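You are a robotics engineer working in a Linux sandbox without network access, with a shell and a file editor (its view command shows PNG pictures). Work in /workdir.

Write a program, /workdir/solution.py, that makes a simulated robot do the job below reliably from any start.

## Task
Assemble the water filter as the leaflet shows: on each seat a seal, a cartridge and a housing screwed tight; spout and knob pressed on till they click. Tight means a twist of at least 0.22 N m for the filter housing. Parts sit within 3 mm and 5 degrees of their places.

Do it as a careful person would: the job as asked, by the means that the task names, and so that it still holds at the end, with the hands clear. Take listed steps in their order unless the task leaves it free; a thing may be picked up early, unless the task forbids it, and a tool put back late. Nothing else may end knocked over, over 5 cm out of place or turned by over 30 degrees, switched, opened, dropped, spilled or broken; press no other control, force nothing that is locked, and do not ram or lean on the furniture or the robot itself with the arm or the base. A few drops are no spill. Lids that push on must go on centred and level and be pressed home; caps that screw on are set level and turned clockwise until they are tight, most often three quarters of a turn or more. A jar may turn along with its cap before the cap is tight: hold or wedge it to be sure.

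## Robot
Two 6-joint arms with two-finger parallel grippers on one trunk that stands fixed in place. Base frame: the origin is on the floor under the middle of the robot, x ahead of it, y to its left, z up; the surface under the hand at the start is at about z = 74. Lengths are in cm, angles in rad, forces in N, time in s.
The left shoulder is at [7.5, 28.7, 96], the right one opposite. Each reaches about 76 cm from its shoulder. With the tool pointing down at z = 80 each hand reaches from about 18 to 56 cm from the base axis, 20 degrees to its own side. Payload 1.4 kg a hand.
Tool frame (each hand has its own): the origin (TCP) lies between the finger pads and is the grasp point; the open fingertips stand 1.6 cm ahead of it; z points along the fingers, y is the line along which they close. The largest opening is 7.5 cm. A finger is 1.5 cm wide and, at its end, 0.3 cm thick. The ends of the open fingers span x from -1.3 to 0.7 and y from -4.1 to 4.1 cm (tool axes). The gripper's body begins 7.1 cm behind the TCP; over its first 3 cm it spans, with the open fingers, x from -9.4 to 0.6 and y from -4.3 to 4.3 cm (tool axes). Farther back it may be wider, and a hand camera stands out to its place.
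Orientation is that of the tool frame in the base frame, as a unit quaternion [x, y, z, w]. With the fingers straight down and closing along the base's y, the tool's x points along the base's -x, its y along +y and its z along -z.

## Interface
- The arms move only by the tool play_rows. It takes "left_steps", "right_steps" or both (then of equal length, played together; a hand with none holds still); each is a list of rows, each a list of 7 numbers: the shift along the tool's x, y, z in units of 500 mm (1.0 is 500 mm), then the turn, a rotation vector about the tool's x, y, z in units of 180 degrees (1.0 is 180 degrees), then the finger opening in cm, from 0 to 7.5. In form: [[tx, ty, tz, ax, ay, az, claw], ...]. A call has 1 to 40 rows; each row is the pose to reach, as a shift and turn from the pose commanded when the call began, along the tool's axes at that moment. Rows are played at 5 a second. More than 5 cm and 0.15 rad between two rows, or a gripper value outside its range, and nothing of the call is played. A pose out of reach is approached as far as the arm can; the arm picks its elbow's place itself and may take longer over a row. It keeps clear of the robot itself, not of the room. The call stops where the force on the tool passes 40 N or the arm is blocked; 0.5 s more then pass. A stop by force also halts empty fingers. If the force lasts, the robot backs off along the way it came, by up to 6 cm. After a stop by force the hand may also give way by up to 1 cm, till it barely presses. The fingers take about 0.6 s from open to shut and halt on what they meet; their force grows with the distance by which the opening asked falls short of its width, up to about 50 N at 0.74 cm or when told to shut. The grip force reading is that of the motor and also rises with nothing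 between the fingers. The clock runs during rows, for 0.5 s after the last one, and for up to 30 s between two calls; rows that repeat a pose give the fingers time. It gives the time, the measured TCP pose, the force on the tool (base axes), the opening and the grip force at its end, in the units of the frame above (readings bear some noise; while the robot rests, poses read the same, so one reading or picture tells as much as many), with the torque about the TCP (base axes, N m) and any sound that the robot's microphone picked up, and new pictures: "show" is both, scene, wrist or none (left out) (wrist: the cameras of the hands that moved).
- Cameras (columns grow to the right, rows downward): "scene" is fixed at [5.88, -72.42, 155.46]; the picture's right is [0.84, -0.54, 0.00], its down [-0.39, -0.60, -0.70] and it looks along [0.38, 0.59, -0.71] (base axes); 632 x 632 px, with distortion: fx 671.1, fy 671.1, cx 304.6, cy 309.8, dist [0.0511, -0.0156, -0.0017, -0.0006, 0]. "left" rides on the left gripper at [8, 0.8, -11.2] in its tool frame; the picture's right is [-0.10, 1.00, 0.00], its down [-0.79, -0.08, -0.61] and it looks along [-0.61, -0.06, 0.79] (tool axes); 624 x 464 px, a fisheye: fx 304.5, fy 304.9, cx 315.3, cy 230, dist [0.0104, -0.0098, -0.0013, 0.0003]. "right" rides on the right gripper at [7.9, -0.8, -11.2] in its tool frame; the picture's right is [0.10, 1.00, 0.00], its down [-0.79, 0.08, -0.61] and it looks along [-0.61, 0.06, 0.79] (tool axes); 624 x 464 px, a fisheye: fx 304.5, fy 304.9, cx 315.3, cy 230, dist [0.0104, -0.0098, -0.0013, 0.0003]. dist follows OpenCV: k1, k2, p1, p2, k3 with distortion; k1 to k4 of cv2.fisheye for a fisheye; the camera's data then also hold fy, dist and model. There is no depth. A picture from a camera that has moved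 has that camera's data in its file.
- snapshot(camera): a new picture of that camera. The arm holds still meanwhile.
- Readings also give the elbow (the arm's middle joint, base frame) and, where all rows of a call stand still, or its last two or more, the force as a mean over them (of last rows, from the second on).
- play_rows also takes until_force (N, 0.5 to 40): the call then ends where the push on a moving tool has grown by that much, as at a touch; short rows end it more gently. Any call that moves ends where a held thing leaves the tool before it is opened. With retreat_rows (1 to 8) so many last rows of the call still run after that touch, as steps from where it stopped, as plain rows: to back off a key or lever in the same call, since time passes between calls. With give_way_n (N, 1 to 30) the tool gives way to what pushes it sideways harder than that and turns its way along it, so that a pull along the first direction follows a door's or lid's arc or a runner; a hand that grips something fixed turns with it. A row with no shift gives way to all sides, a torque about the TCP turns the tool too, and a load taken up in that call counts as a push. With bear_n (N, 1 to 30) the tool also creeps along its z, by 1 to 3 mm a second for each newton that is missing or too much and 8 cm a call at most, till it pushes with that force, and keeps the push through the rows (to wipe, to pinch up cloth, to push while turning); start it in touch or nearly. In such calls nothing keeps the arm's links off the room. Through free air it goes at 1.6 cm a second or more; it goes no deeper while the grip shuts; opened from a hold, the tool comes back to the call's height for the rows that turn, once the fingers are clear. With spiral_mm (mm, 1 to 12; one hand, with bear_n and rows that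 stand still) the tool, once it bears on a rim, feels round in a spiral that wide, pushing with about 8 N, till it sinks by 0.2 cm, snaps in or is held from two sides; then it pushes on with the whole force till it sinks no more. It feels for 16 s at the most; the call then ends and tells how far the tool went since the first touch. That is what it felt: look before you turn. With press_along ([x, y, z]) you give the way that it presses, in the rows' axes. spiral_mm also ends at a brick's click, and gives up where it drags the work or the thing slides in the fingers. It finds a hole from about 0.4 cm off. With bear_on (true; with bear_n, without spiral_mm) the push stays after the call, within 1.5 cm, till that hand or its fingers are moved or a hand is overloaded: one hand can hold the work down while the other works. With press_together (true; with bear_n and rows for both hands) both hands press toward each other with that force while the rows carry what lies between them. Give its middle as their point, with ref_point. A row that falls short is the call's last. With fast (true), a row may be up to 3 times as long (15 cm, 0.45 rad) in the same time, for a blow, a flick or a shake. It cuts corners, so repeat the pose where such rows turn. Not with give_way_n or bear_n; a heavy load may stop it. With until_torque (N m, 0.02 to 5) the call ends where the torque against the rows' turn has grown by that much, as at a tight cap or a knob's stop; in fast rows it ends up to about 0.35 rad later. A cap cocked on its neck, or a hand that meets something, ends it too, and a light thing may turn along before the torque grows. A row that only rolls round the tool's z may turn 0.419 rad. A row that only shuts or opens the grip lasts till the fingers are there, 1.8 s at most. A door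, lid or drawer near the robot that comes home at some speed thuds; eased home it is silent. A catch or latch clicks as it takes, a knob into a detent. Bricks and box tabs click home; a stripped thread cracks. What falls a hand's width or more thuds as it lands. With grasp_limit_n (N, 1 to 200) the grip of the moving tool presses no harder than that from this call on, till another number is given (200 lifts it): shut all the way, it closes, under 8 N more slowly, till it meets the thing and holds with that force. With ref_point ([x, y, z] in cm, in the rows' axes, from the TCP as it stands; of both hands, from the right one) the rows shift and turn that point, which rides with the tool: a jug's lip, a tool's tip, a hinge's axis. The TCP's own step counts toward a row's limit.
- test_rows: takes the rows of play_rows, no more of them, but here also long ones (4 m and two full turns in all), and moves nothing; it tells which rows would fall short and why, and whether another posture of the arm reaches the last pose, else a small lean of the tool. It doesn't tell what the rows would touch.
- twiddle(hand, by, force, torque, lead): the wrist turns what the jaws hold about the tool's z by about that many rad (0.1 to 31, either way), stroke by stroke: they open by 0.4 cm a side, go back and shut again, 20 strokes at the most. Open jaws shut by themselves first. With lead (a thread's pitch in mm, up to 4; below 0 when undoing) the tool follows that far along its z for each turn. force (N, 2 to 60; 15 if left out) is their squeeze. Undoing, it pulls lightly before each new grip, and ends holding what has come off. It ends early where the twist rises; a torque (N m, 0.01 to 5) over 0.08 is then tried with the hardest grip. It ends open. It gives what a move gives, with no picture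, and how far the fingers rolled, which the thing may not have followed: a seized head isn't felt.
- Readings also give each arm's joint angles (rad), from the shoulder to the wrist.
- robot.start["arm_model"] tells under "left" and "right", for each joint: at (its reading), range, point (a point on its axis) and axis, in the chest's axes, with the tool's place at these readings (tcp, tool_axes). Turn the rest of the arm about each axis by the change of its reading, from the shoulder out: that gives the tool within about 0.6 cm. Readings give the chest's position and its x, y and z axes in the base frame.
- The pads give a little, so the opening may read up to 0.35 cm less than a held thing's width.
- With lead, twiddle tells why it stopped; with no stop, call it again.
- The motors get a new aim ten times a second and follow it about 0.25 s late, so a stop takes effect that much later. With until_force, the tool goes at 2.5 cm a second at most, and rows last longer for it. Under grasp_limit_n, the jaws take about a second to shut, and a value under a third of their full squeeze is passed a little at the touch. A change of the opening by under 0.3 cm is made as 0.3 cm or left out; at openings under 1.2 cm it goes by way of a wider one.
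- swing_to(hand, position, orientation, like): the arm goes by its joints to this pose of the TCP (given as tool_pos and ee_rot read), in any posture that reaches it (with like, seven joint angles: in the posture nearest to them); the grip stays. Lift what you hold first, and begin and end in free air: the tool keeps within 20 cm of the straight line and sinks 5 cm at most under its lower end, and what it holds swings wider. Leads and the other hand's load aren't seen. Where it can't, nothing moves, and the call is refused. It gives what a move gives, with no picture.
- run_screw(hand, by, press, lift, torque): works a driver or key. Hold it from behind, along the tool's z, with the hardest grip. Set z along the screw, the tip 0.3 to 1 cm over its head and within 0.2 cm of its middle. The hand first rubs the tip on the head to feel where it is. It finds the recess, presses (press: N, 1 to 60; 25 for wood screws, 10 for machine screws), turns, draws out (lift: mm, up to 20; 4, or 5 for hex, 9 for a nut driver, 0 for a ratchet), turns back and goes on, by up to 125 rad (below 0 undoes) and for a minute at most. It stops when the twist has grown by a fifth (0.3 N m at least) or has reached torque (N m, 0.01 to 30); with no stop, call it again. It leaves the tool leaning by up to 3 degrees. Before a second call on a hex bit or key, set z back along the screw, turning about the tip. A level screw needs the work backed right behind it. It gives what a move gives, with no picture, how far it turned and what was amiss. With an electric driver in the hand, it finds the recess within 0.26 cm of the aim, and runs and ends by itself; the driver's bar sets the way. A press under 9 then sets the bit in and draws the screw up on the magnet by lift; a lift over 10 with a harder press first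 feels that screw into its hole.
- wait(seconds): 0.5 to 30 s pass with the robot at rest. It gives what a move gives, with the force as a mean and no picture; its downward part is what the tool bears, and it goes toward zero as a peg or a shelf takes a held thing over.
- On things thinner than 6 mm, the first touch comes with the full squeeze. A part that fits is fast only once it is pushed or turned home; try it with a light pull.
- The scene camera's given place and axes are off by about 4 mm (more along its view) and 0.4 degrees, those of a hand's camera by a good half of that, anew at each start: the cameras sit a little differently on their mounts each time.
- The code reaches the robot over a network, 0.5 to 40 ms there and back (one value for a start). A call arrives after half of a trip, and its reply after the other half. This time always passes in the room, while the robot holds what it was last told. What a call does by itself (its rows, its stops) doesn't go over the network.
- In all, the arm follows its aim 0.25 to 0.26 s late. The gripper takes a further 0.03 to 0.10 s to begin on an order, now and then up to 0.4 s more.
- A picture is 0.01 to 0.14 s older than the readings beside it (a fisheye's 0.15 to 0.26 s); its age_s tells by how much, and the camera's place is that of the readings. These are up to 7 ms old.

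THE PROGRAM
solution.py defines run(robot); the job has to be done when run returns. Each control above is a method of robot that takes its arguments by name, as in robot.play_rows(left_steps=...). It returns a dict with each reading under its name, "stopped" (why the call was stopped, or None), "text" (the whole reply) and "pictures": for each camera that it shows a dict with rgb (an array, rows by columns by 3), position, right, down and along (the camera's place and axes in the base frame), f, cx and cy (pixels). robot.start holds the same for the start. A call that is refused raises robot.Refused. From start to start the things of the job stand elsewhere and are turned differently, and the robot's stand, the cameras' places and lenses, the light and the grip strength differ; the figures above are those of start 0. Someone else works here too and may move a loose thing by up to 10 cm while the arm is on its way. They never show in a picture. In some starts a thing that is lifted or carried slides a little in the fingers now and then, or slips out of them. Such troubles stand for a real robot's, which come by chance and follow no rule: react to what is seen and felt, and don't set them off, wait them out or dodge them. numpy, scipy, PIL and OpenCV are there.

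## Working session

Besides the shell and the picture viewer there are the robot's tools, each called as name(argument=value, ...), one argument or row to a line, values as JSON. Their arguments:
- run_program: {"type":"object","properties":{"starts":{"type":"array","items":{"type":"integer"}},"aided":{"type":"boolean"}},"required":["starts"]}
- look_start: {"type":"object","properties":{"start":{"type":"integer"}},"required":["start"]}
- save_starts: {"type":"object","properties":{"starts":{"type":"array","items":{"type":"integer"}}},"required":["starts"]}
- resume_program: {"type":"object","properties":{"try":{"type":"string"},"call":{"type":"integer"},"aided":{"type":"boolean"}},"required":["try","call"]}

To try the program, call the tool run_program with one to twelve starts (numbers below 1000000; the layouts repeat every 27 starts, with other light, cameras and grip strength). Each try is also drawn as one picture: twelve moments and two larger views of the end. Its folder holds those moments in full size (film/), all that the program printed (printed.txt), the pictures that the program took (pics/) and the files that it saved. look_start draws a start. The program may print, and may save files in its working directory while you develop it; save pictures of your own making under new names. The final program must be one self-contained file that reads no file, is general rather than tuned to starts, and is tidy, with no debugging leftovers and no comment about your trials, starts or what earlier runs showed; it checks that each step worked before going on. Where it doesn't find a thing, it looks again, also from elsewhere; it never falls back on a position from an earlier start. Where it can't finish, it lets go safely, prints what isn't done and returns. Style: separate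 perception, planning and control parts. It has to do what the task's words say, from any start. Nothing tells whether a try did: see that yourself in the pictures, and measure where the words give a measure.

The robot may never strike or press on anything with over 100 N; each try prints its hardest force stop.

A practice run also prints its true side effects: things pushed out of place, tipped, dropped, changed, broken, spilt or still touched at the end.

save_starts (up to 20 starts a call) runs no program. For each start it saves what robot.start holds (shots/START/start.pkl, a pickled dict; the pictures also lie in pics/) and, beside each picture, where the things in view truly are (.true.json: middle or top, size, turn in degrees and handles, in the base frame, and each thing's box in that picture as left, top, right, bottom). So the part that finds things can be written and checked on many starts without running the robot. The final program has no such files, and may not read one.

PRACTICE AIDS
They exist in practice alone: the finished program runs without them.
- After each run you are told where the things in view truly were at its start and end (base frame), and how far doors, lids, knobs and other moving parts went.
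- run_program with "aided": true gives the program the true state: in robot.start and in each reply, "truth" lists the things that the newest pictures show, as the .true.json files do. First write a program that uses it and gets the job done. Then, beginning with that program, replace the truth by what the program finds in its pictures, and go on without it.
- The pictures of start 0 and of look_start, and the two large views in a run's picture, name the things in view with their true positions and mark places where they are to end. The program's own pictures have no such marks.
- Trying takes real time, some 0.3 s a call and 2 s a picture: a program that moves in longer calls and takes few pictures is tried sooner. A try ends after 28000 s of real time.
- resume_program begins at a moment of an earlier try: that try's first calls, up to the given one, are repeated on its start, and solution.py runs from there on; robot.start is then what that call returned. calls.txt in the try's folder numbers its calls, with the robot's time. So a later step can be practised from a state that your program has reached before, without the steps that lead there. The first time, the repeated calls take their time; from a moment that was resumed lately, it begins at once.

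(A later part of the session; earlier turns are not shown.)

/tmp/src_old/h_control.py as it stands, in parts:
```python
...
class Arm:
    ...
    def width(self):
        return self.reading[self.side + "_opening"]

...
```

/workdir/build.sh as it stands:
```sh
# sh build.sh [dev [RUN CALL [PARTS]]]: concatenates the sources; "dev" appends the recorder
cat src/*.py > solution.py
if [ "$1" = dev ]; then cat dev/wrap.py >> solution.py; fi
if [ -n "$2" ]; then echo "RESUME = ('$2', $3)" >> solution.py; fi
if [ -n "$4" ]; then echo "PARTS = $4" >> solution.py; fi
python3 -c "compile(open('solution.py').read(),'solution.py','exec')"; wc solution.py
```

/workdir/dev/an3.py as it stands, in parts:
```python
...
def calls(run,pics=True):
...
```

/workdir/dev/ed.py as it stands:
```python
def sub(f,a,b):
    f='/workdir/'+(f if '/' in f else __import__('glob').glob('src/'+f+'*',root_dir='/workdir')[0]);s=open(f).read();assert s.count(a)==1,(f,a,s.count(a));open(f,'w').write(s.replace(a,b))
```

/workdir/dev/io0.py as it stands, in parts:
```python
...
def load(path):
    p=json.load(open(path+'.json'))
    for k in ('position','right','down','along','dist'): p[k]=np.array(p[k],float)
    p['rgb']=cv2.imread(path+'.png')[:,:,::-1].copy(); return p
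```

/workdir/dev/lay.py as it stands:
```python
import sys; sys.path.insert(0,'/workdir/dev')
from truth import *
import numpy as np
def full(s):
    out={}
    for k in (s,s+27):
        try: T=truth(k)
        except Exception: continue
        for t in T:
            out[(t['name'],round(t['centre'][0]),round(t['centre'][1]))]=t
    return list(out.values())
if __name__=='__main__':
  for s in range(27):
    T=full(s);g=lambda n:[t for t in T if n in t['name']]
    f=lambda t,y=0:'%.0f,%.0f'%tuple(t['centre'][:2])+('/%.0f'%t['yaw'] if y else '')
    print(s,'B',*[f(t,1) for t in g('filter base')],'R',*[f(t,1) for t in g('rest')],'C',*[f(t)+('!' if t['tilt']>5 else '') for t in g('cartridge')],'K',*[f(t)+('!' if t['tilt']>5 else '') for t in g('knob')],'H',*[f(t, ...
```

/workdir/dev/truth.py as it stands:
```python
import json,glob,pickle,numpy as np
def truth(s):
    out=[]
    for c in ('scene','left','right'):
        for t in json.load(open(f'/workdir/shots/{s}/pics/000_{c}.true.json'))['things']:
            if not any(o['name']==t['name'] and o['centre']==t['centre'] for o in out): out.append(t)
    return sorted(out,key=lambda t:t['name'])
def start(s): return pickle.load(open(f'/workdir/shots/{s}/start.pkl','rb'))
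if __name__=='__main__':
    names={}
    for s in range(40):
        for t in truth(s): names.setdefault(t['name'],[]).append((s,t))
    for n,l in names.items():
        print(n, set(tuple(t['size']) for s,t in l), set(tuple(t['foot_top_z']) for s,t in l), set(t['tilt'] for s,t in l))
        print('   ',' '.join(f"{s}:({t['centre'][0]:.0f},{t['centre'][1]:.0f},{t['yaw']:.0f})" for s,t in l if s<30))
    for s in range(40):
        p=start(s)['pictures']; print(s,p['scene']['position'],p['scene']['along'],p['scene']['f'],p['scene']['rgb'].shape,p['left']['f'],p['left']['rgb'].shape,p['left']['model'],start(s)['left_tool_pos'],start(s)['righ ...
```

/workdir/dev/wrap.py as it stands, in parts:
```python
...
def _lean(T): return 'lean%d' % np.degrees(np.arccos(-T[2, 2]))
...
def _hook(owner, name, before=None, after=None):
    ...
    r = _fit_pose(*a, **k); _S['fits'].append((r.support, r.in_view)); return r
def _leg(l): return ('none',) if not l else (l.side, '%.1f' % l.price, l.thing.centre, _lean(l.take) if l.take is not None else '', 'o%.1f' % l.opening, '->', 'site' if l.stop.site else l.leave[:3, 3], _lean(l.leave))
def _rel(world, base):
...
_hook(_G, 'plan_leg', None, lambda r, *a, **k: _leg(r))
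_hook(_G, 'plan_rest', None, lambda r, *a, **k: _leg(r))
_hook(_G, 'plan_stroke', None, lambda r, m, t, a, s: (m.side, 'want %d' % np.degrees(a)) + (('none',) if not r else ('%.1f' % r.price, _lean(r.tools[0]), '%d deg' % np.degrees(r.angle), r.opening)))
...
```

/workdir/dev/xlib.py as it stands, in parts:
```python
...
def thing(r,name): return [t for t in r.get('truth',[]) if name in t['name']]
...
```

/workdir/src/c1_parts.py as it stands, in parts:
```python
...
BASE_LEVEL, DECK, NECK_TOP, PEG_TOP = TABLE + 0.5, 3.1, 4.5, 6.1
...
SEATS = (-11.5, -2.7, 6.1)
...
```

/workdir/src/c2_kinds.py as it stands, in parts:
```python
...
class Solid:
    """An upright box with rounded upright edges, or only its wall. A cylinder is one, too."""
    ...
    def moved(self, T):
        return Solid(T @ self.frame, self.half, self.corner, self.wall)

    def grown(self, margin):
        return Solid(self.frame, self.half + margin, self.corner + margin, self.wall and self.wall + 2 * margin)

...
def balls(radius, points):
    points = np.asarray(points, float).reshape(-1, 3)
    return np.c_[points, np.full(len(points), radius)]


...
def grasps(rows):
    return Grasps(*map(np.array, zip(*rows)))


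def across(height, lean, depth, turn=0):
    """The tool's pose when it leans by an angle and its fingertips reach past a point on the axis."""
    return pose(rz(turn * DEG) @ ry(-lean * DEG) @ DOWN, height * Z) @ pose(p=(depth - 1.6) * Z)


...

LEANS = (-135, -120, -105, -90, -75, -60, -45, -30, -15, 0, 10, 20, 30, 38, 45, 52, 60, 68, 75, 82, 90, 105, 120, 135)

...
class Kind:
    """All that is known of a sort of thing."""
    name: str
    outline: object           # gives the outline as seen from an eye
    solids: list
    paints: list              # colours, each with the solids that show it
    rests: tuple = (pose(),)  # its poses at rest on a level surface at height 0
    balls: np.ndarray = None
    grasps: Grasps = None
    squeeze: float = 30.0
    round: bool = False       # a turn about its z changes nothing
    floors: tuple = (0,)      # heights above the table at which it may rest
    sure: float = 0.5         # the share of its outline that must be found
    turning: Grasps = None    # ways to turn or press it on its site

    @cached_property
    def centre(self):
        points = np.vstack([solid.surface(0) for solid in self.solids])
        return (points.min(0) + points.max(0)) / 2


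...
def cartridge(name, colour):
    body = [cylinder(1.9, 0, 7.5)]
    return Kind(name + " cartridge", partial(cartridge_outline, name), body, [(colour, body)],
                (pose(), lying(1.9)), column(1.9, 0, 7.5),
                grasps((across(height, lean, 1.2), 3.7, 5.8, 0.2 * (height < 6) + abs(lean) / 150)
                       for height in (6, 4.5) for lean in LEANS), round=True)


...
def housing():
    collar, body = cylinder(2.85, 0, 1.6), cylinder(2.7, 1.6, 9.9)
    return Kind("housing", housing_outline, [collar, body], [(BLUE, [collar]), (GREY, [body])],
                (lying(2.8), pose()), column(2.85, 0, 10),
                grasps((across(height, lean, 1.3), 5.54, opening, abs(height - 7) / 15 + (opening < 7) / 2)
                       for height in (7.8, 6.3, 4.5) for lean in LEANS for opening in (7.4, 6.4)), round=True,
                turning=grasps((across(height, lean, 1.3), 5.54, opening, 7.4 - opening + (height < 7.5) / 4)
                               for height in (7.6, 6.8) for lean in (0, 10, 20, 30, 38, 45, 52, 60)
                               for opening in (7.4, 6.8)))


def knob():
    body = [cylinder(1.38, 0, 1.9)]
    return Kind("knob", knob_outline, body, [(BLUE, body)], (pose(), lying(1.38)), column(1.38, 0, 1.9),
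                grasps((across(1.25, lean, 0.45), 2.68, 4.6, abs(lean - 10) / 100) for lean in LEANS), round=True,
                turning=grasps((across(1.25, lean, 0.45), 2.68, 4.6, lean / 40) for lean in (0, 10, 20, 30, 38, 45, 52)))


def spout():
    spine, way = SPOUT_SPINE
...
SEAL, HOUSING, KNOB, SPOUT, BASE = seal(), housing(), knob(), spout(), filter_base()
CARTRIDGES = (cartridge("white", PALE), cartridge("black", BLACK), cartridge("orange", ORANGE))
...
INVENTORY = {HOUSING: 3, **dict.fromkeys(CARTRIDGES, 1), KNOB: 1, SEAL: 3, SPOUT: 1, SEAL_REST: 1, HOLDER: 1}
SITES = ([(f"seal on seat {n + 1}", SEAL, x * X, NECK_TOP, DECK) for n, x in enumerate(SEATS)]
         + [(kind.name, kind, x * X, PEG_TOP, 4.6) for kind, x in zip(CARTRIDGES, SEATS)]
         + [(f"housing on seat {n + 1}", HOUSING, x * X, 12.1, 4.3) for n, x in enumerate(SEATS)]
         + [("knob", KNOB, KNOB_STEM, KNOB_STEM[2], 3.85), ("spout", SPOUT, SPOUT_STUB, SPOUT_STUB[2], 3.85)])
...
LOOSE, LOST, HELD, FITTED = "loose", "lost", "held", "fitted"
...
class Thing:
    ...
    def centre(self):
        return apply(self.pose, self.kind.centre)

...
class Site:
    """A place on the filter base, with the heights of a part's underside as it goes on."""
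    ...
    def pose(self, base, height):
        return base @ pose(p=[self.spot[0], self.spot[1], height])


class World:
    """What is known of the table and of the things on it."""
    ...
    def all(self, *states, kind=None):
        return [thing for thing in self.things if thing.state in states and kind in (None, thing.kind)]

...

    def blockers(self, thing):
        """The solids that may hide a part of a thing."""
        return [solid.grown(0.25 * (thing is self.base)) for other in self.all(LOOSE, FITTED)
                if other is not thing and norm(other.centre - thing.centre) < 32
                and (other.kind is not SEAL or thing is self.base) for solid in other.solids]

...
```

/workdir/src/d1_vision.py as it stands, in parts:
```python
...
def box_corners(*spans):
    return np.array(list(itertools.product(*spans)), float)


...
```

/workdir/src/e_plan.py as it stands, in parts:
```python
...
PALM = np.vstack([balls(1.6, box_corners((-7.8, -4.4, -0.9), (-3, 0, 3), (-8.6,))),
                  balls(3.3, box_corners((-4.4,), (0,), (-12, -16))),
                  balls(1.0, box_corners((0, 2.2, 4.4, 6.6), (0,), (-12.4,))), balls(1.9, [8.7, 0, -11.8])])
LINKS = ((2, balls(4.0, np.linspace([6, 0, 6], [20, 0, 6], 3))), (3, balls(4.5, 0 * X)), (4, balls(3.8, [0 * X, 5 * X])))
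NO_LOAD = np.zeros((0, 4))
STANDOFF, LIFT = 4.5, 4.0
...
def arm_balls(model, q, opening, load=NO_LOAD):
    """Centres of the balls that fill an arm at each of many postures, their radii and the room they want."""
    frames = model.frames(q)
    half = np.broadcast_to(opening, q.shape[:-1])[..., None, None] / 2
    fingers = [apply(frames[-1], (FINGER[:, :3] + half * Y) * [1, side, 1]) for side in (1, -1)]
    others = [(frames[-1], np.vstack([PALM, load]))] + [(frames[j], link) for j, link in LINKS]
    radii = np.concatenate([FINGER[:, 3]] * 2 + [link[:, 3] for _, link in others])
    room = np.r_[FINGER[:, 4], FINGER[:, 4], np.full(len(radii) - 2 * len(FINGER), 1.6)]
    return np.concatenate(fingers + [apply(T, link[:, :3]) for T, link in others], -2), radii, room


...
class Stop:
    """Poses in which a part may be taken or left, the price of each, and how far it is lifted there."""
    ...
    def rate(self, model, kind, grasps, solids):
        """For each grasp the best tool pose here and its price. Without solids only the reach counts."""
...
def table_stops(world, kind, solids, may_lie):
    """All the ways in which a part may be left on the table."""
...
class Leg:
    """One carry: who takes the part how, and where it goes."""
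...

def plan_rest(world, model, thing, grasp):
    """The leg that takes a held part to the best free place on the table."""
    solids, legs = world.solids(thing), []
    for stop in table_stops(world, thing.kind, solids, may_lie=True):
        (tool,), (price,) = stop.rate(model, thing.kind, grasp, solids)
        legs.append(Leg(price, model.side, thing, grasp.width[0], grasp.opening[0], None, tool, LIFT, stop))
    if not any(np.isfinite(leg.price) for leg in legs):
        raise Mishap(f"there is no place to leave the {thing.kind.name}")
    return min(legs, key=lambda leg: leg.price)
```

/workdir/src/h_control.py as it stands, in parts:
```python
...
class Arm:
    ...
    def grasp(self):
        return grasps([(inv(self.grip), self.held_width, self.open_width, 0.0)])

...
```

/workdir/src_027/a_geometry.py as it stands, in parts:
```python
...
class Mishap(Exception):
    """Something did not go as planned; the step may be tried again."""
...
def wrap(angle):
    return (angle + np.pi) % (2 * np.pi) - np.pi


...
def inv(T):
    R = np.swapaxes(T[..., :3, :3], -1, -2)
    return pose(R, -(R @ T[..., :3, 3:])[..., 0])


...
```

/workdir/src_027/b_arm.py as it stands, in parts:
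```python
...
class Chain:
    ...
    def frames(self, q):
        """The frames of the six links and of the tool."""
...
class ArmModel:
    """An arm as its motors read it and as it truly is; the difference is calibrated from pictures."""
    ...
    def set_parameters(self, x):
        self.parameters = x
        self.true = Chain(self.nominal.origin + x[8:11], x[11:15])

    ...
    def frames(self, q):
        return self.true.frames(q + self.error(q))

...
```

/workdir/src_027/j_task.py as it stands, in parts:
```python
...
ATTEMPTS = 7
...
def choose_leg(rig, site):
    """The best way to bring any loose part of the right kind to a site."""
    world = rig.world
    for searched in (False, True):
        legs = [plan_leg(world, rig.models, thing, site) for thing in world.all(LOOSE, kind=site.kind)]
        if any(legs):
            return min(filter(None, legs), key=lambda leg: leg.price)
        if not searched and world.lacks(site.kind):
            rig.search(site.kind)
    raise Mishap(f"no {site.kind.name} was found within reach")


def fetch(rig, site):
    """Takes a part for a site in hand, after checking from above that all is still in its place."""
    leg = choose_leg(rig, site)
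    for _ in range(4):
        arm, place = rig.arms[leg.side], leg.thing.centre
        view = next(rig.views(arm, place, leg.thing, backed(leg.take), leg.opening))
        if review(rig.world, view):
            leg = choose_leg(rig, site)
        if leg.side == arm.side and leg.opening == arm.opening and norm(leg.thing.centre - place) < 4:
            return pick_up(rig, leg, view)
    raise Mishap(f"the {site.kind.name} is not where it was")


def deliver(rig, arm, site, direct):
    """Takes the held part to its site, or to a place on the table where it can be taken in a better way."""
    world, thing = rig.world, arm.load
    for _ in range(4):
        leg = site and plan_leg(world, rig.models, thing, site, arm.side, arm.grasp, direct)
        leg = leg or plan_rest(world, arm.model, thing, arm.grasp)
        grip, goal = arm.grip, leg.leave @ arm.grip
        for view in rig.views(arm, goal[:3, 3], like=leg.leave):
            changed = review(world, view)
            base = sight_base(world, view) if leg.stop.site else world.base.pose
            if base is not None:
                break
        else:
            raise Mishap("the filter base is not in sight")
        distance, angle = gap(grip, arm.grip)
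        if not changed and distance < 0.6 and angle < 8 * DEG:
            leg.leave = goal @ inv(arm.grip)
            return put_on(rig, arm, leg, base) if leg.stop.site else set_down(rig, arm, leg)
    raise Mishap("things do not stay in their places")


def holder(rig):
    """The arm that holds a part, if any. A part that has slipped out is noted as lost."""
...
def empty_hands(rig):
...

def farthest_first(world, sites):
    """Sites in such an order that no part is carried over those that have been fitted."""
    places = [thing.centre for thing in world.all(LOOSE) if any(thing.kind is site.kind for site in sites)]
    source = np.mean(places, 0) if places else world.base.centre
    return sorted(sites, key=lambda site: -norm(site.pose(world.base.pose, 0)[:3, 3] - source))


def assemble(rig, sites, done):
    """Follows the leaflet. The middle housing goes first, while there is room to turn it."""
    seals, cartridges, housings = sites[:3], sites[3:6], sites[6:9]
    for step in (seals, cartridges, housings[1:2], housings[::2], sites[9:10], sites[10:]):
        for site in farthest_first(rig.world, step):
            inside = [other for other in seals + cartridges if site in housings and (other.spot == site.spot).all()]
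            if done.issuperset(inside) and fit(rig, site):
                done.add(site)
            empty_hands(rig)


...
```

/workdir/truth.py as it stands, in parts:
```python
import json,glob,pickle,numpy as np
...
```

resume_program(
  try="027_start18",
  call=24,
  aided=true,
)

```text
start 18: the program ran to its end; ended at 100 s after 7 calls; force stops 0; side effects: none; picture: runs/028_start18/film.png
truly, at the start (base frame, cm): water filter base middle [64.4, 6.4, 77.3], turned -88.0 degrees; sealing ring middle [39.5, 14.0, 75.8], turned -90.0 degrees; white sediment cartridge middle [62.4, 40.3, 77.8], turned -88.0 degrees; sealing ring middle [39.5, 5.5, 75.8], turned -90.0 degrees; black carbon cartridge middle [51.6, 38.3, 77.8], turned -169.0 degrees; sealing ring middle [39.5, -3.0, 75.8], turned -90.0 degrees; orange mineral cartridge middle [50.5, 46.5, 77.8], turned -66.0 degrees; filter housing middle [35.0, -17.6, 76.8], turned 134.0 degrees; filter housing middle [50.3, -35.7, 76.8], turned -87.0 degrees; filter housing middle [51.2, -13.2, 76.8], turned -69.0 degrees; swivel spout middle [33.1, -27.1, 74.4], turned 32.0 degrees; tap knob middle [41.1, 21.4, 74.9], turned -85.0 degrees; seal rest middle [39.5, 5.5, 74.8], turned -90.0 degrees
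truly, at the end (base frame, cm): water filter base middle [64.4, 6.4, 77.3], turned -88.0 degrees; sealing ring middle [64.0, 16.9, 77.8], turned -5.0 degrees; white sediment cartridge middle [62.4, 40.3, 77.8], turned -88.0 degrees; sealing ring middle [39.5, 5.5, 75.8], turned -90.0 degrees; black carbon cartridge middle [51.6, 38.3, 77.8], turned -169.0 degrees; sealing ring middle [39.5, -3.0, 75.8], turned -90.0 degrees; orange mineral cartridge middle [50.5, 46.5, 77.8], turned -66.0 degrees; filter housing middle [35.0, -17.6, 76.8], turned 134.0 degrees; filter housing middle [50.3, -35.7, 76.8], turned -87.0 degrees; filter housing middle [51.2, -13.2, 76.8], turned -69.0 degrees; swivel spout middle [33.1, -27.1, 74.4], turned 32.0 degrees; tap knob middle [41.1, 21.4, 74.9], turned -85.0 degrees; seal rest middle [39.5, 5.5, 74.8], turned -90.0 degrees; leaflet middle [86.9, 5.0, 87.3], turned -90.0 degrees
```

```bash
cd /workdir && cat runs/028_start18/out.txt; sh build.sh dev 027_start1 65 1; grep -n "=====" runs/027_start1/out.txt | head -3
```

```text
 24 base [63.75 5.16 74.5] -88.3 [0, 0] lacks []
 24 ===== seal on seat 1 t80 cpu0
 24 -- settle_seal t80
 25 sight_base [0.05 -0.01 -0.03] 0.3 0.94/1.00 0.98/0.92  
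 25 fit_seated [0.04 0.22 3.58] tilt [-4. 12.] yaw 134 0.97/0.68 0.92/0.74 0.92/0.74 | T [-11.5 0.07 3.74] tilt 14 yaw 81 
 25 plan_touch draw 0.7 [-0.98 -0.18 0.] lean38 
 29 slide 3 lag [0.11 0.09 0.1] F [2.6 -0.3 0.4] 
 31 sight_base [0.11 -0.06 -0.02] 0.3 0.94/0.94 0.97/0.88  
 31 fit_seated [0.07 0.03 3.] tilt [-1. -0.] yaw -164 0.93/0.67 0.92/0.67 0.93/0.67 | T [-11.51 -0.03 3.04] tilt 0 yaw 83 
 31 end t100 cpu1
  2557  15734 122277 solution.py
15: 12 ===== seal on seat 3 t34 cpu11
38: 25 ===== seal on seat 1 t81 cpu12
82: 53 ===== seal on seat 2 t162 cpu14
```

resume_program(
  try="027_start1",
  call=65,
  aided=true,
)

```text
start 1: the program ran to its end; ended at 220 s after 7 calls; force stops 0; side effects: none; picture: runs/029_start1/film.png
truly, at the start (base frame, cm): water filter base middle [53.0, -3.1, 77.3], turned -84.0 degrees; sealing ring middle [35.7, 8.7, 75.8], turned -86.0 degrees; white sediment cartridge middle [44.7, 19.1, 77.8], turned -84.0 degrees; sealing ring middle [36.3, 0.2, 75.8], turned -86.0 degrees; black carbon cartridge middle [61.0, 34.9, 77.8], turned 63.0 degrees; sealing ring middle [36.9, -8.3, 75.8], turned -86.0 degrees; orange mineral cartridge middle [53.2, 35.5, 77.8], turned -62.0 degrees; filter housing middle [38.4, -21.2, 76.8], turned 120.0 degrees; filter housing middle [42.2, -37.0, 76.8], turned -97.0 degrees; filter housing middle [51.6, -41.1, 76.8], turned -91.0 degrees; swivel spout middle [69.2, -17.2, 75.0], turned 9.0 degrees; tap knob middle [42.2, 30.3, 74.9], turned 116.0 degrees; seal rest middle [36.3, 0.2, 74.8], turned -86.0 degrees; spout holder middle [61.5, -34.0, 75.5], turned -90.0 degrees
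truly, at the end (base frame, cm): water filter base middle [53.0, -3.1, 77.3], turned -84.0 degrees; sealing ring middle [51.8, 7.2, 77.8], turned -30.0 degrees; white sediment cartridge middle [44.7, 19.1, 77.8], turned -84.0 degrees; sealing ring middle [53.7, -10.1, 77.8], turned -164.0 degrees; black carbon cartridge middle [61.0, 34.9, 77.8], turned 63.0 degrees; sealing ring middle [52.7, -1.5, 77.8], turned 15.0 degrees; orange mineral cartridge middle [53.2, 35.5, 77.8], turned -62.0 degrees; filter housing middle [38.4, -21.2, 76.8], turned 120.0 degrees; filter housing middle [42.2, -37.0, 76.8], turned -97.0 degrees; filter housing middle [51.6, -41.1, 76.8], turned -91.0 degrees; swivel spout middle [69.2, -17.2, 75.0], turned 9.0 degrees; tap knob middle [42.2, 30.3, 74.9], turned 116.0 degrees; seal rest middle [36.2, 0.3, 74.8], turned -86.0 degrees; spout holder middle [61.5, -34.0, 75.5], turned -90.0 degrees; leaflet middle [87.2, -6.8, 87.3], turned -94.0 degrees
```

```bash
cd /workdir && cat > allfake.sh <<'E'
export OMP_NUM_THREADS=1 OPENBLAS_NUM_THREADS=1
L="${@:-$(seq 0 26)}"
echo $L | tr ' ' '\n' | xargs -P 2 -I{} sh -c 'python3 dev/fake.py {} 2>&1 | grep -v "attempt [2-7]\|is assembled" | sed -E "s/ [0-9]+:(hook_seal|take_hold):-0\.[1-5]//g" | tr "\n" " " | cut -c1-420; echo' | grep .
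E
time sh allfake.sh; cat dev/worlds.py
```

```text
layout 1 t934 calls 316 pics 103 cpu 6 22:let_go:-0.1 36:let_go:-0.1 279:set_down:-0.6 280:let_go:-0.3 
layout 0 t984 calls 333 pics 110 cpu 14 48:let_go:-0.1 227:insert:-0.6 
layout 2 t951 calls 303 pics 108 cpu 11 22:let_go:-0.1 36:let_go:-0.1 49:let_go:-0.1 259:travel:0.0 263:travel:-1.9 265:set_down:-0.5 266:let_go:-0.3 
layout 3 t1015 calls 373 pics 104 cpu 10 
layout 4 t983 calls 330 pics 113 cpu 17 22:let_go:-0.1 36:let_go:-0.1 48:let_go:-0.1 293:set_down:-0.4 
layout 6 t926 calls 301 pics 103 cpu 8 22:let_go:-0.1 34:let_go:-0.1 48:let_go:-0.1 265:set_down:-0.3 
housing on seat 3, attempt 1: no housing was found within reach Not done: housing on seat 3 layout 5 t840 calls 289 pics 104 cpu 26 165:set_down:-0.2 252:set_down:-0.4 
white cartridge, attempt 1: no white cartridge was found within reach knob, attempt 1: no knob was found within reach Not done: white cartridge, housing on seat 1, knob layout 7 t682 calls 234 pics 79 cpu 10 22:let_go:-0.1 34:let_go:-0.1 195:set_down:-0.3 
layout 9 t908 calls 299 pics 103 cpu 14 22:let_go:-0.1 36:let_go:-0.1 48:let_go:-0.1 
housing on seat 1, attempt 1: no housing was found within reach Not done: housing on seat 1 layout 8 t812 calls 289 pics 97 cpu 23 
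layout 10 t928 calls 316 pics 103 cpu 7 36:let_go:-0.1 48:let_go:-0.1 279:set_down:-0.5 280:let_go:-0.3 
layout 11 t987 calls 342 pics 110 cpu 9 48:let_go:-0.1 299:set_down:-0.6 
layout 12 t975 calls 308 pics 108 cpu 11 22:let_go:-0.1 36:let_go:-0.1 48:let_go:-0.1 269:set_down:-0.3 
layout 13 t928 calls 312 pics 103 cpu 10 22:let_go:-0.1 34:let_go:-0.1 48:let_go:-0.1 
layout 14 t945 calls 295 pics 108 cpu 11 22:let_go:-0.1 36:let_go:-0.1 48:let_go:-0.1 
layout 16 t937 calls 303 pics 108 cpu 8 22:let_go:-0.1 34:let_go:-0.1 48:let_go:-0.1 264:set_down:-0.4 
layout 15 t981 calls 315 pics 113 cpu 16 22:let_go:-0.1 36:let_go:-0.1 49:let_go:-0.1 276:set_down:-0.3 
layout 17 t975 calls 326 pics 108 cpu 13 22:let_go:-0.1 34:let_go:-0.1 
layout 18 t1040 calls 375 pics 105 cpu 9 
layout 19 t942 calls 291 pics 108 cpu 10 22:let_go:-0.1 36:let_go:-0.1 48:let_go:-0.1 253:set_down:-0.5 
layout 20 t875 calls 288 pics 98 cpu 11 22:let_go:-0.1 34:let_go:-0.1 46:let_go:-0.1 
layout 21 t939 calls 311 pics 108 cpu 12 22:let_go:-0.1 36:let_go:-0.1 48:let_go:-0.1 
layout 22 t961 calls 327 pics 108 cpu 11 22:let_go:-0.1 34:let_go:-0.1 288:set_down:-0.3 
layout 24 t893 calls 300 pics 98 cpu 6 22:let_go:-0.1 36:let_go:-0.1 49:let_go:-0.1 
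layout 23 t947 calls 333 pics 104 cpu 9 308:set_down:-0.5 
layout 25 t926 calls 324 pics 99 cpu 7 22:let_go:-0.1 299:set_down:-0.6 
layout 26 t974 calls 311 pics 113 cpu 18 22:let_go:-0.1 36:let_go:-0.1 49:let_go:-0.1 203:set_down:-0.1 
# worlds from truth (spout side from detection where known, else both)
from lay import full
def world_from_truth(s,side=0):
    T=full(s);w=World();b=[t for t in T if 'filter base' in t['name']][0];w.place_base(pose(rz(b['yaw']*DEG),b['centre'][:2]+[74.5])@pose(p=X))
    for t in T:
        n=t['name'];c=np.array(t['centre']);Rz=rz(t['yaw']*DEG);th=None
        if 'rest' in n: th=Thing(SEAL_REST,pose(Rz,[c[0],c[1],74]))
        elif 'holder' in n: th=Thing(HOLDER,pose(Rz,[c[0],c[1],74]))
        elif 'sealing' in n: th=Thing(SEAL,pose(Rz,c-.23*Z))
        elif 'knob' in n: th=Thing(KNOB,pose(Rz,[c[0],c[1],74]))
        elif 'cartridge' in n: th=Thing([k for k in CARTRIDGES if k.name.split()[0]==n.split()[0]][0],pose(Rz,[c[0],c[1],74]))
        elif 'housing' in n: th=Thing(HOUSING,pose(Rz@ry(t['tilt']*DEG),c)@pose(p=-5*Z))
        elif 'swivel' in n:
            R=SPOUT_TRUE[s] if s in SPOUT_TRUE else Rz@rx(t["tilt"]*DEG)
            th=Thing(SPOUT,pose(R,c)@pose(p=[-2.5,0,-8]))
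        if th and w.lacks(th.kind): w.things.append(th)
    bx=w.base.pose[0,3];w.walls=FURNITURE+[box((0,12),(-22,22),(0,32)).moved(pose(ry(15*DEG),[bx+22,w.base.pose[1,3],TABLE]))]
    front=min(t.centre[0] for t in w.things)-6
    P=box_corners(np.arange(10,100,2),np.arange(-70,70,2),[TABLE]);w.table=P[(P[:,0]>front+6.5)&(P[:,0]<bx+15)&(abs(P[:,1])<52)]
    return w
SPOUT_TRUE={}
real	2m49.804s
user	5m4.740s
sys	0m18.978s
```

```bash
cd /workdir && python3 dev/t6.py | tr ';' '\n' | awk '{print}' | sed 's/  */ /g' | awk '$0 ~ /inf/ || $(NF-2)>2.5'; cat dev/t7.py; cat > /tmp/x.py <<'E'
exec(open('/workdir/dev/an3.py').read());exec(open('/workdir/dev/worlds.py').read())
ims=[]
for s in (1,5,7,8):
    ims.append(cv2.resize(start(s)['pictures']['scene']['rgb'][:,:,::-1],(700,700)))
cv2.imwrite('v/a.png',np.vstack([np.hstack(ims[:2]),np.hstack(ims[2:])]))
E
python3 /tmp/x.py
```

```text
 5 housi [71. -9.] r68 base [58. 1.] inf l 135 
 7 knob [73. 18.] r68 base [56. 13.] inf l 135 
 7 white [73. 8.] r70 base [56. 13.] inf l 135 
 8 housi [ 77. -16.] r73 base [61. -1.] inf l 135 
exec(open('/workdir/dev/an3.py').read());exec(open('/workdir/dev/worlds.py').read())
def lean(T): return np.degrees(np.arccos(-T[2,2]))
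rng=np.random.default_rng(0)
for s,name in ((5,'housing'),(8,'housing'),(7,'white'),(7,'knob')):
    st=start(s);models={k:ArmModel(st,k) for k in SIDES};w=world_from_truth(s)
    th=max([t for t in w.all(LOOSE) if name in t.kind.name],key=lambda t:t.centre[0]);k=th.kind;H=2*k.centre[2];so=w.solids(th)
    print(s,name,th.centre,'axis',th.pose[:3,2],'base',w.base.pose[:3,3],np.degrees(heading(w.base.pose[:3,0])).round())
    n=400000;h=rng.uniform(*{'housing':(1,9.2),'white':(4,7),'knob':(1.1,1.4)}[name],n);l=rng.uniform(-180,180,n);az=rng.uniform(0,360,n);dp=rng.uniform(.4,1.3,n) if name!='knob' else rng.uniform(.1,.45,n)
    T=th.pose@pose(rz(az*DEG)@ry(-l*DEG)@DOWN,h[:,None]*Z)@pose(p=(dp-1.6)[:,None]*Z);op={'housing':6.6,'white':5.2,'knob':4.2}[name]
    for side,m in models.items():
        q,mar=m.solve(T);sp=m.true.joints(T)[1];ok=np.flatnonzero((mar>.03)&(T[:,2,2]<0)&(abs(T[:,2,1])<.75))
        if not len(ok): continue
        P,r,room=arm_balls(m,q[ok],op);c=clearance(P,r,so,3);nf=2*len(FINGER);cf=c[:,:nf].min(1);cp=c[:,nf:].min(1)
        for lo in (.03,.1,.2):
            sc=np.where((mar[ok]>lo)&(cf>0),cp,-9);i=sc.argmax();j=ok[i]
            if sc[i]>-9: print('  ',side,'margin>%.2f'%lo,'palm %.1f (ball %d at %s) finger %.1f'%(cp[i],c[i,nf:].argmin(),P[i,nf+c[i,nf:].argmin()].round(),cf[i]),'h%.1f l%.0f d%.1f lean%.0f askew%.2f spare %.1f'%(h[j],l[j],dp[j],lean(T[j]),T[j,2,1],sp[j]),np.degrees(q[j]).round())awk: cmd. line:1: (FILENAME=- FNR=22) fatal: attempt to access field -2
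```

View /workdir/v/a.png

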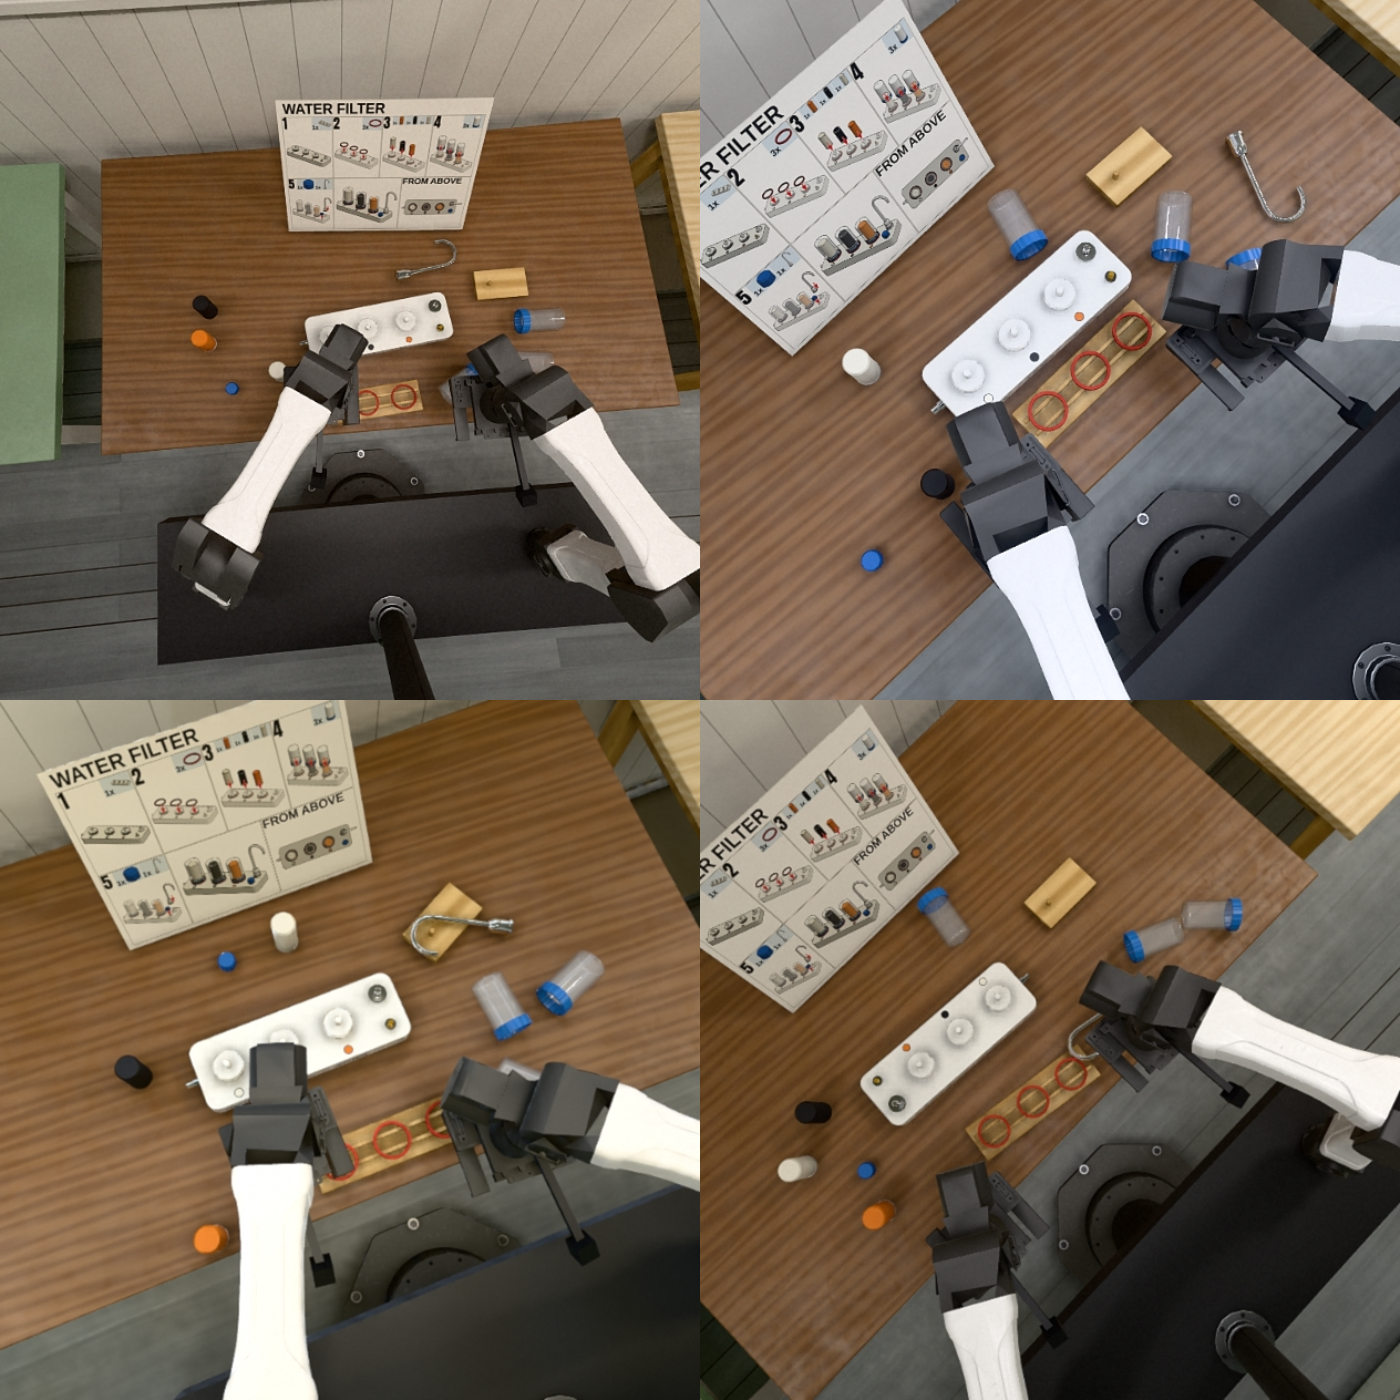

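```bash
cd /workdir && python3 - <<'E'
exec(open('dev/ed.py').read())
sub('e_',''', balls(1.9, [8.7, 0, -11.8])])
''','''])
CAMERA = balls(0.65, box_corners((-0.5, 0.5), (-0.5, 0.5), (-0.3, -1.55)))
''')
sub('e_','''    others = [(frames[-1], np.vstack([PALM, load]))] + [(frames[j], link) for j, link in LINKS]
''','''    others = [(frames[-1], np.vstack([PALM, load])), (frames[-1] @ model.mount, CAMERA)]
    others += [(frames[j], link) for j, link in LINKS]
''')
sub('c2','''LEANS = (''','''def stretched(heights, depths, width, opening):
    """Many shallow grasps of a round part, in fine steps."""
    return grasps((across(height, lean, depth, turn), width, opening, max(depths) - depth) for height in heights
                  for depth in depths for lean in np.arange(-135, 136, 5) for turn in (0, 5, 10))


LEANS = (''')
sub('c2','''    turning: Grasps = None    # ways to turn or press it on its site
''','''    turning: Grasps = None    # ways to turn or press it on its site
    far: Grasps = None        # ways to take it at the end of the arms' reach
''')
sub('c2','''for height in (6, 4.5) for lean in LEANS), round=True)''','''for height in (6, 4.5) for lean in LEANS), round=True,
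                far=stretched((6.7,), (0.6, 1.1), 3.7, 5.4))''')
sub('c2','''                               for opening in (7.4, 6.8)))''','''                               for opening in (7.4, 6.8)),
                far=stretched((1.6, 4, 6.5, 8.8), (0.5, 1), 5.6, 6.7))''')
sub('c2','''for lean in (0, 10, 20, 30, 38, 45, 52)))


def spout''','''for lean in (0, 10, 20, 30, 38, 45, 52)),
                far=stretched((1.3,), (0.15, 0.4), 2.68, 4.2))


def spout''')
sub('c2','''    def blockers(self, thing):''','''    def coming(self, kind):
        """The solids that may stand on the seats by the time that a part of a kind is needed."""
        shapes = [] if kind is SEAL else kind.solids if kind in CARTRIDGES else HOUSING.solids
        return [solid.moved(self.base.pose @ pose(p=[x, 0, NECK_TOP])) for x in SEATS for solid in shapes]

    def blockers(self, thing):''')
s=open('src/e_plan.py').read()
a=s.index('def plan_rest(')
s=s[:a]+'''def plan_take(models, thing, solids, grasps):
    """The best way to take a part up, wherever it is to go; its price may be infinite."""
    legs = []
    for side, model in models.items():
        tools, prices = Stop(thing.pose[None], slack=0.2).rate(model, thing.kind, grasps, solids)
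        g = prices.argmin()
        legs.append(Leg(prices[g], side, thing, grasps.width[g], grasps.opening[g], tools[g], None, LIFT, None))
    return min(legs, key=lambda leg: leg.price)


def plan_rescue(world, models, thing):
    """The way to take up a part that is hard to get at, or None."""
    leg = plan_take(models, thing, world.solids(thing), thing.kind.far or thing.kind.grasps)
    return leg if np.isfinite(leg.price) else None


def hemmed_in(world, models, thing):
    """Whether a part is out of the usual reach, or would be much harder to take once the filter has grown."""
    now, later = [plan_take(models, thing, world.solids(thing) + more, thing.kind.grasps).price
                  for more in ([], world.coming(thing.kind))]
    return np.isinf(later) or later > now + 1.5


def plan_rest(world, models, side, thing, grasp):
    """The leg that takes a held part to a free place on the table where it is easy to take again."""
    kind, legs = thing.kind, []
    solids = world.solids(thing) + world.coming(kind)
    for stop in table_stops(world, kind, solids, may_lie=True):
        (tool,), (price,) = stop.rate(models[side], kind, grasp, solids)
        legs.append(Leg(price, side, thing, grasp.width[0], grasp.opening[0], None, tool, LIFT, stop))
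    legs = sorted((leg for leg in legs if np.isfinite(leg.price)), key=lambda leg: leg.price)[:8]
    if not legs:
        raise Mishap(f"there is no place to leave the {kind.name}")
    return min(legs, key=lambda leg: leg.price + min(
        plan_take(models, Thing(kind, leg.leave @ inv(grasp.poses[0])), solids, kind.grasps).price, 20))
'''
open('src/e_plan.py','w').write(s)
sub('j_','''        if any(legs):
            return min(filter(None, legs), key=lambda leg: leg.price)
''','''        legs = legs if any(legs) else [plan_rescue(world, rig.models, thing) for thing in world.all(LOOSE, kind=site.kind)]
        if any(legs):
            return min(filter(None, legs), key=lambda leg: leg.price)
''')
sub('j_','''def fetch(rig, site):
    """Takes a part for a site in hand, after checking from above that all is still in its place."""
    leg = choose_leg(rig, site)
    for _ in range(4):
''','''def choose_rescue(rig):
    """The best way to take up any part that is hemmed in, or None."""
    things = [thing for thing in rig.world.all(LOOSE) if thing.kind.grasps and hemmed_in(rig.world, rig.models, thing)]
    legs = [plan_rescue(rig.world, rig.models, thing) for thing in things]
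    return min(filter(None, legs), key=lambda leg: leg.price, default=None)


def fetch(rig, choose):
    """Takes a chosen part in hand, after checking from above that all is still in its place."""
    leg = choose()
    for _ in range(4):
        if leg is None:
            return
''')
sub('j_','''            leg = choose_leg(rig, site)
        if leg.side == arm.side and''','''            leg = choose()
        if leg and leg.side == arm.side and''')
sub('j_','''    raise Mishap(f"the {site.kind.name} is not where it was")


def deliver''','''    raise Mishap("things do not stay in their places")


def deliver''')
sub('j_','plan_rest(world, arm.model, thing, arm.grasp)','plan_rest(world, rig.models, arm.side, thing, arm.grasp)')
sub('j_','fetch(rig, site)\n','fetch(rig, partial(choose_leg, rig, site))\n')
sub('j_','''def farthest_first(''','''def bring_forward(rig):
    """Lays those parts out in the open that could not be taken well when their turn comes."""
    for _ in range(ATTEMPTS):
        try:
            fetch(rig, partial(choose_rescue, rig))
            if not holder(rig):
                return
        except Mishap as mishap:
            print(f"bringing a part forward: {mishap}")
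        empty_hands(rig)


def farthest_first(''')
sub('j_','''    seals, cartridges, housings = sites[:3], sites[3:6], sites[6:9]
''','''    seals, cartridges, housings = sites[:3], sites[3:6], sites[6:9]
    bring_forward(rig)
''')
sub('dev/wrap.py',"""'->', 'site' if l.stop.site else l.leave[:3, 3], _lean(l.leave))""","""*(('->', 'site' if l.stop.site else l.leave[:3, 3], _lean(l.leave)) if l.stop else ()))""")
sub('dev/wrap.py',"_hook(_G, 'plan_rest',","_hook(_G, 'plan_rescue', None, lambda r, w, m, t: (t.kind.name,) + _leg(r))\n_hook(_G, 'bring_forward', lambda r: ())\n_hook(_G, 'plan_rest',")
E
sh allfake.sh 1 5 7 8; for n in 1 5 7 8; do echo == $n; awk '/=====/{exit} 1' /tmp/fake/$n.txt | grep "plan_\|MISHAP"; done
```

```text
layout 1 t935 calls 316 pics 103 cpu 6 22:let_go:-0.1 36:let_go:-0.1 279:set_down:-0.6 280:let_go:-0.3 
layout 5 t1050 calls 364 pics 118 cpu 17 328:set_down:-0.4 
layout 7 t1073 calls 359 pics 123 cpu 14 31:set_down:-0.1 44:let_go:-0.1 56:let_go:-0.1 321:set_down:-0.3 
layout 8 t1036 calls 369 pics 111 cpu 11 
== 1
== 5
 12  plan_rescue housing right 0.7 [71.05 -9.39 76.8] lean45 o6.7 
 18  plan_rest right 0.8 [71.05 -9.39 80.8]  o6.7 -> [38.71 -48.14 77.22] lean45 
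== 7
 12  plan_rescue knob left 1.3 [72.6 18. 74.95] lean54 o4.2 
 12  plan_rescue white cartridge left 0.8 [72.8 8. 77.75] lean59 o5.4 
 18  plan_rest left 0.0 [72.8 8. 81.75]  o5.4 -> [48.04 47.57 80.95] lean59 
 23  plan_rescue knob left 1.3 [72.6 18. 74.95] lean54 o4.2 
 29  plan_rest left 0.6 [72.6 18. 78.95]  o4.2 -> [33.41 48.86 76.36] lean35 
== 8
 12  plan_rescue housing right 2.4 [77.25 -15.71 76.8] lean51 o6.7 
 18  plan_rest right 0.0 [77.25 -15.71 80.8]  o6.7 -> [53.64 -29.24 83.51] lean50 
```

```bash
cd /workdir && cat > dev/st.py <<'E'
# loads a saved state: w, models = state(run, call)
exec(open('/workdir/dev/an3.py').read())
KINDS={k.name:k for k in (*INVENTORY,BASE)}
def state(run,n):
    d=pickle.load(open('/workdir/runs/%s/s%03d.pkl'%(run,n),'rb'));st=pickle.load(open('/workdir/runs/%s/calls.pkl'%run,'rb'))[2]
    w=World();w.things=[Thing(KINDS[k],p,s) for k,p,s in d['things']];w.base=w.things[0];w.walls=[Solid(**x) for x in d['walls']];w.table=d['table'];models={}
    for k,a in d['arms'].items():
        m=models[k]=ArmModel(st,k);m.set_parameters(a['parameters'])
    return w,models,[Site(*r) for r in SITES]
E
cat > /tmp/x.py <<'E'
exec(open('/workdir/dev/st.py').read())
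for run,n in (('027_start1',12),('027_start1',285),('027_start12',12),('027_start18',12),('027_start21',12)):
    w,models,sites=state(run,n);print(run,n,[(s.frame[:3,3].round(),s.half.round()) for s in w.walls[5:]])
    for t in w.all(LOOSE):
        if t.kind.grasps: print('  ',t.kind.name[:6],t.centre.round(),*['%.1f'%plan_take(models,t,w.solids(t)+m,t.kind.grasps).price for m in ([],w.coming(t.kind))],end=';')
    print()
E
python3 /tmp/x.py; tail -5 runs/027_start1/out.txt | cut -c1-200; grep -n "spout" runs/027_start1/out.txt | head
```

```text
027_start1 12 [(array([87., -6., 88.]), array([ 6., 22., 16.]))]
   housin [ 42. -36.  77.] 0.0 0.0;   housin [ 52. -41.  77.] 0.0 0.0;   housin [ 38. -21.  77.] 0.0 0.0;   white  [44. 20. 78.] 0.0 0.0;   black  [60. 36. 78.] 0.1 0.1;   orange [53. 36. 78.] 0.0 0.0;   knob [42. 31. 75.] 0.0 0.0;   seal [35.  9. 76.] 0.0 0.0;   seal [36.  1. 76.] 0.0 0.0;   seal [37. -8. 76.] 0.0 0.0;   spout [ 70. -17.  75.] inf inf;
027_start1 285 [(array([87., -6., 88.]), array([ 6., 22., 16.]))]
   housin [ 52. -41.  77.] 0.0 0.0;   spout [ 70. -17.  75.] inf inf;   seal [53. -1. 78.] inf inf;
027_start12 12 [(array([77., 11., 88.]), array([ 6., 23., 16.]))]
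   housin [57.  4. 77.] 0.1 0.2;   housin [ 29. -16.  77.] 0.0 0.0;   housin [ 41. -36.  77.] 0.0 0.0;   white  [52. 16. 78.] 0.0 0.0;   black  [31. 47. 78.] 0.0 0.0;   orange [62. 20. 77.] 0.2 0.2;   knob [60. 32. 75.] 0.1 0.1;   seal [29. 25. 76.] 0.0 0.0;   seal [29. 17. 76.] 0.0 0.0;   seal [29.  8. 76.] 0.0 0.0;   spout [ 53. -19.  76.] 0.0 0.0;
027_start18 12 [(array([87.,  5., 88.]), array([ 6., 23., 16.]))]
   housin [ 34. -18.  77.] 0.0 0.0;   housin [ 49. -36.  77.] 0.0 0.0;   housin [ 50. -13.  77.] 0.0 0.0;   white  [62. 40. 78.] 0.2 0.2;   black  [51. 38. 78.] 0.0 0.0;   orange [50. 46. 78.] 0.0 0.0;   knob [40. 21. 75.] 0.0 0.0;   seal [39. 14. 76.] 0.0 0.0;   seal [39.  5. 76.] 0.0 0.0;   seal [39. -3. 76.] 0.0 0.0;   spout [ 32. -27.  75.] 0.0 0.0;
027_start21 12 [(array([ 82., -11.,  88.]), array([ 6., 22., 16.]))]
   housin [ 30. -29.  77.] 0.8 0.8;   housin [ 40. -31.  77.] 0.0 0.0;   housin [ 61. -22.  77.] 0.0 0.0;   white  [65. 25. 78.] 0.3 0.3;   black  [42. 34. 78.] 0.0 0.0;   orange [59. 13. 77.] 0.2 0.2;   knob [48. 34. 75.] 0.0 0.0;   seal [30. -0. 76.] 0.0 0.0;   seal [32. -9. 76.] 0.0 0.0;   seal [ 33. -17.  76.] 0.0 0.0;   spout [ 35. -42.  75.] 0.0 0.0;
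285 MISHAP no spout was found within reach
285 plan_leg none 
285 plan_leg none 
285 MISHAP no spout was found within reach
286 end t879 cpu33
11: 12 add spout [69.53 -16.95 74.84] | T [69.2 -17.2 75.] tilt 94 yaw 9 
13: 12 add spout holder [61.63 -33.57 75.6] | T [61.5 -34. 75.5] tilt 0 yaw -90 
345:285 ===== spout t868 cpu26
348:285 MISHAP no spout was found within reach
351:285 MISHAP no spout was found within reach
354:285 MISHAP no spout was found within reach
357:285 MISHAP no spout was found within reach
360:285 MISHAP no spout was found within reach
363:285 MISHAP no spout was found within reach
366:285 MISHAP no spout was found within reach
```

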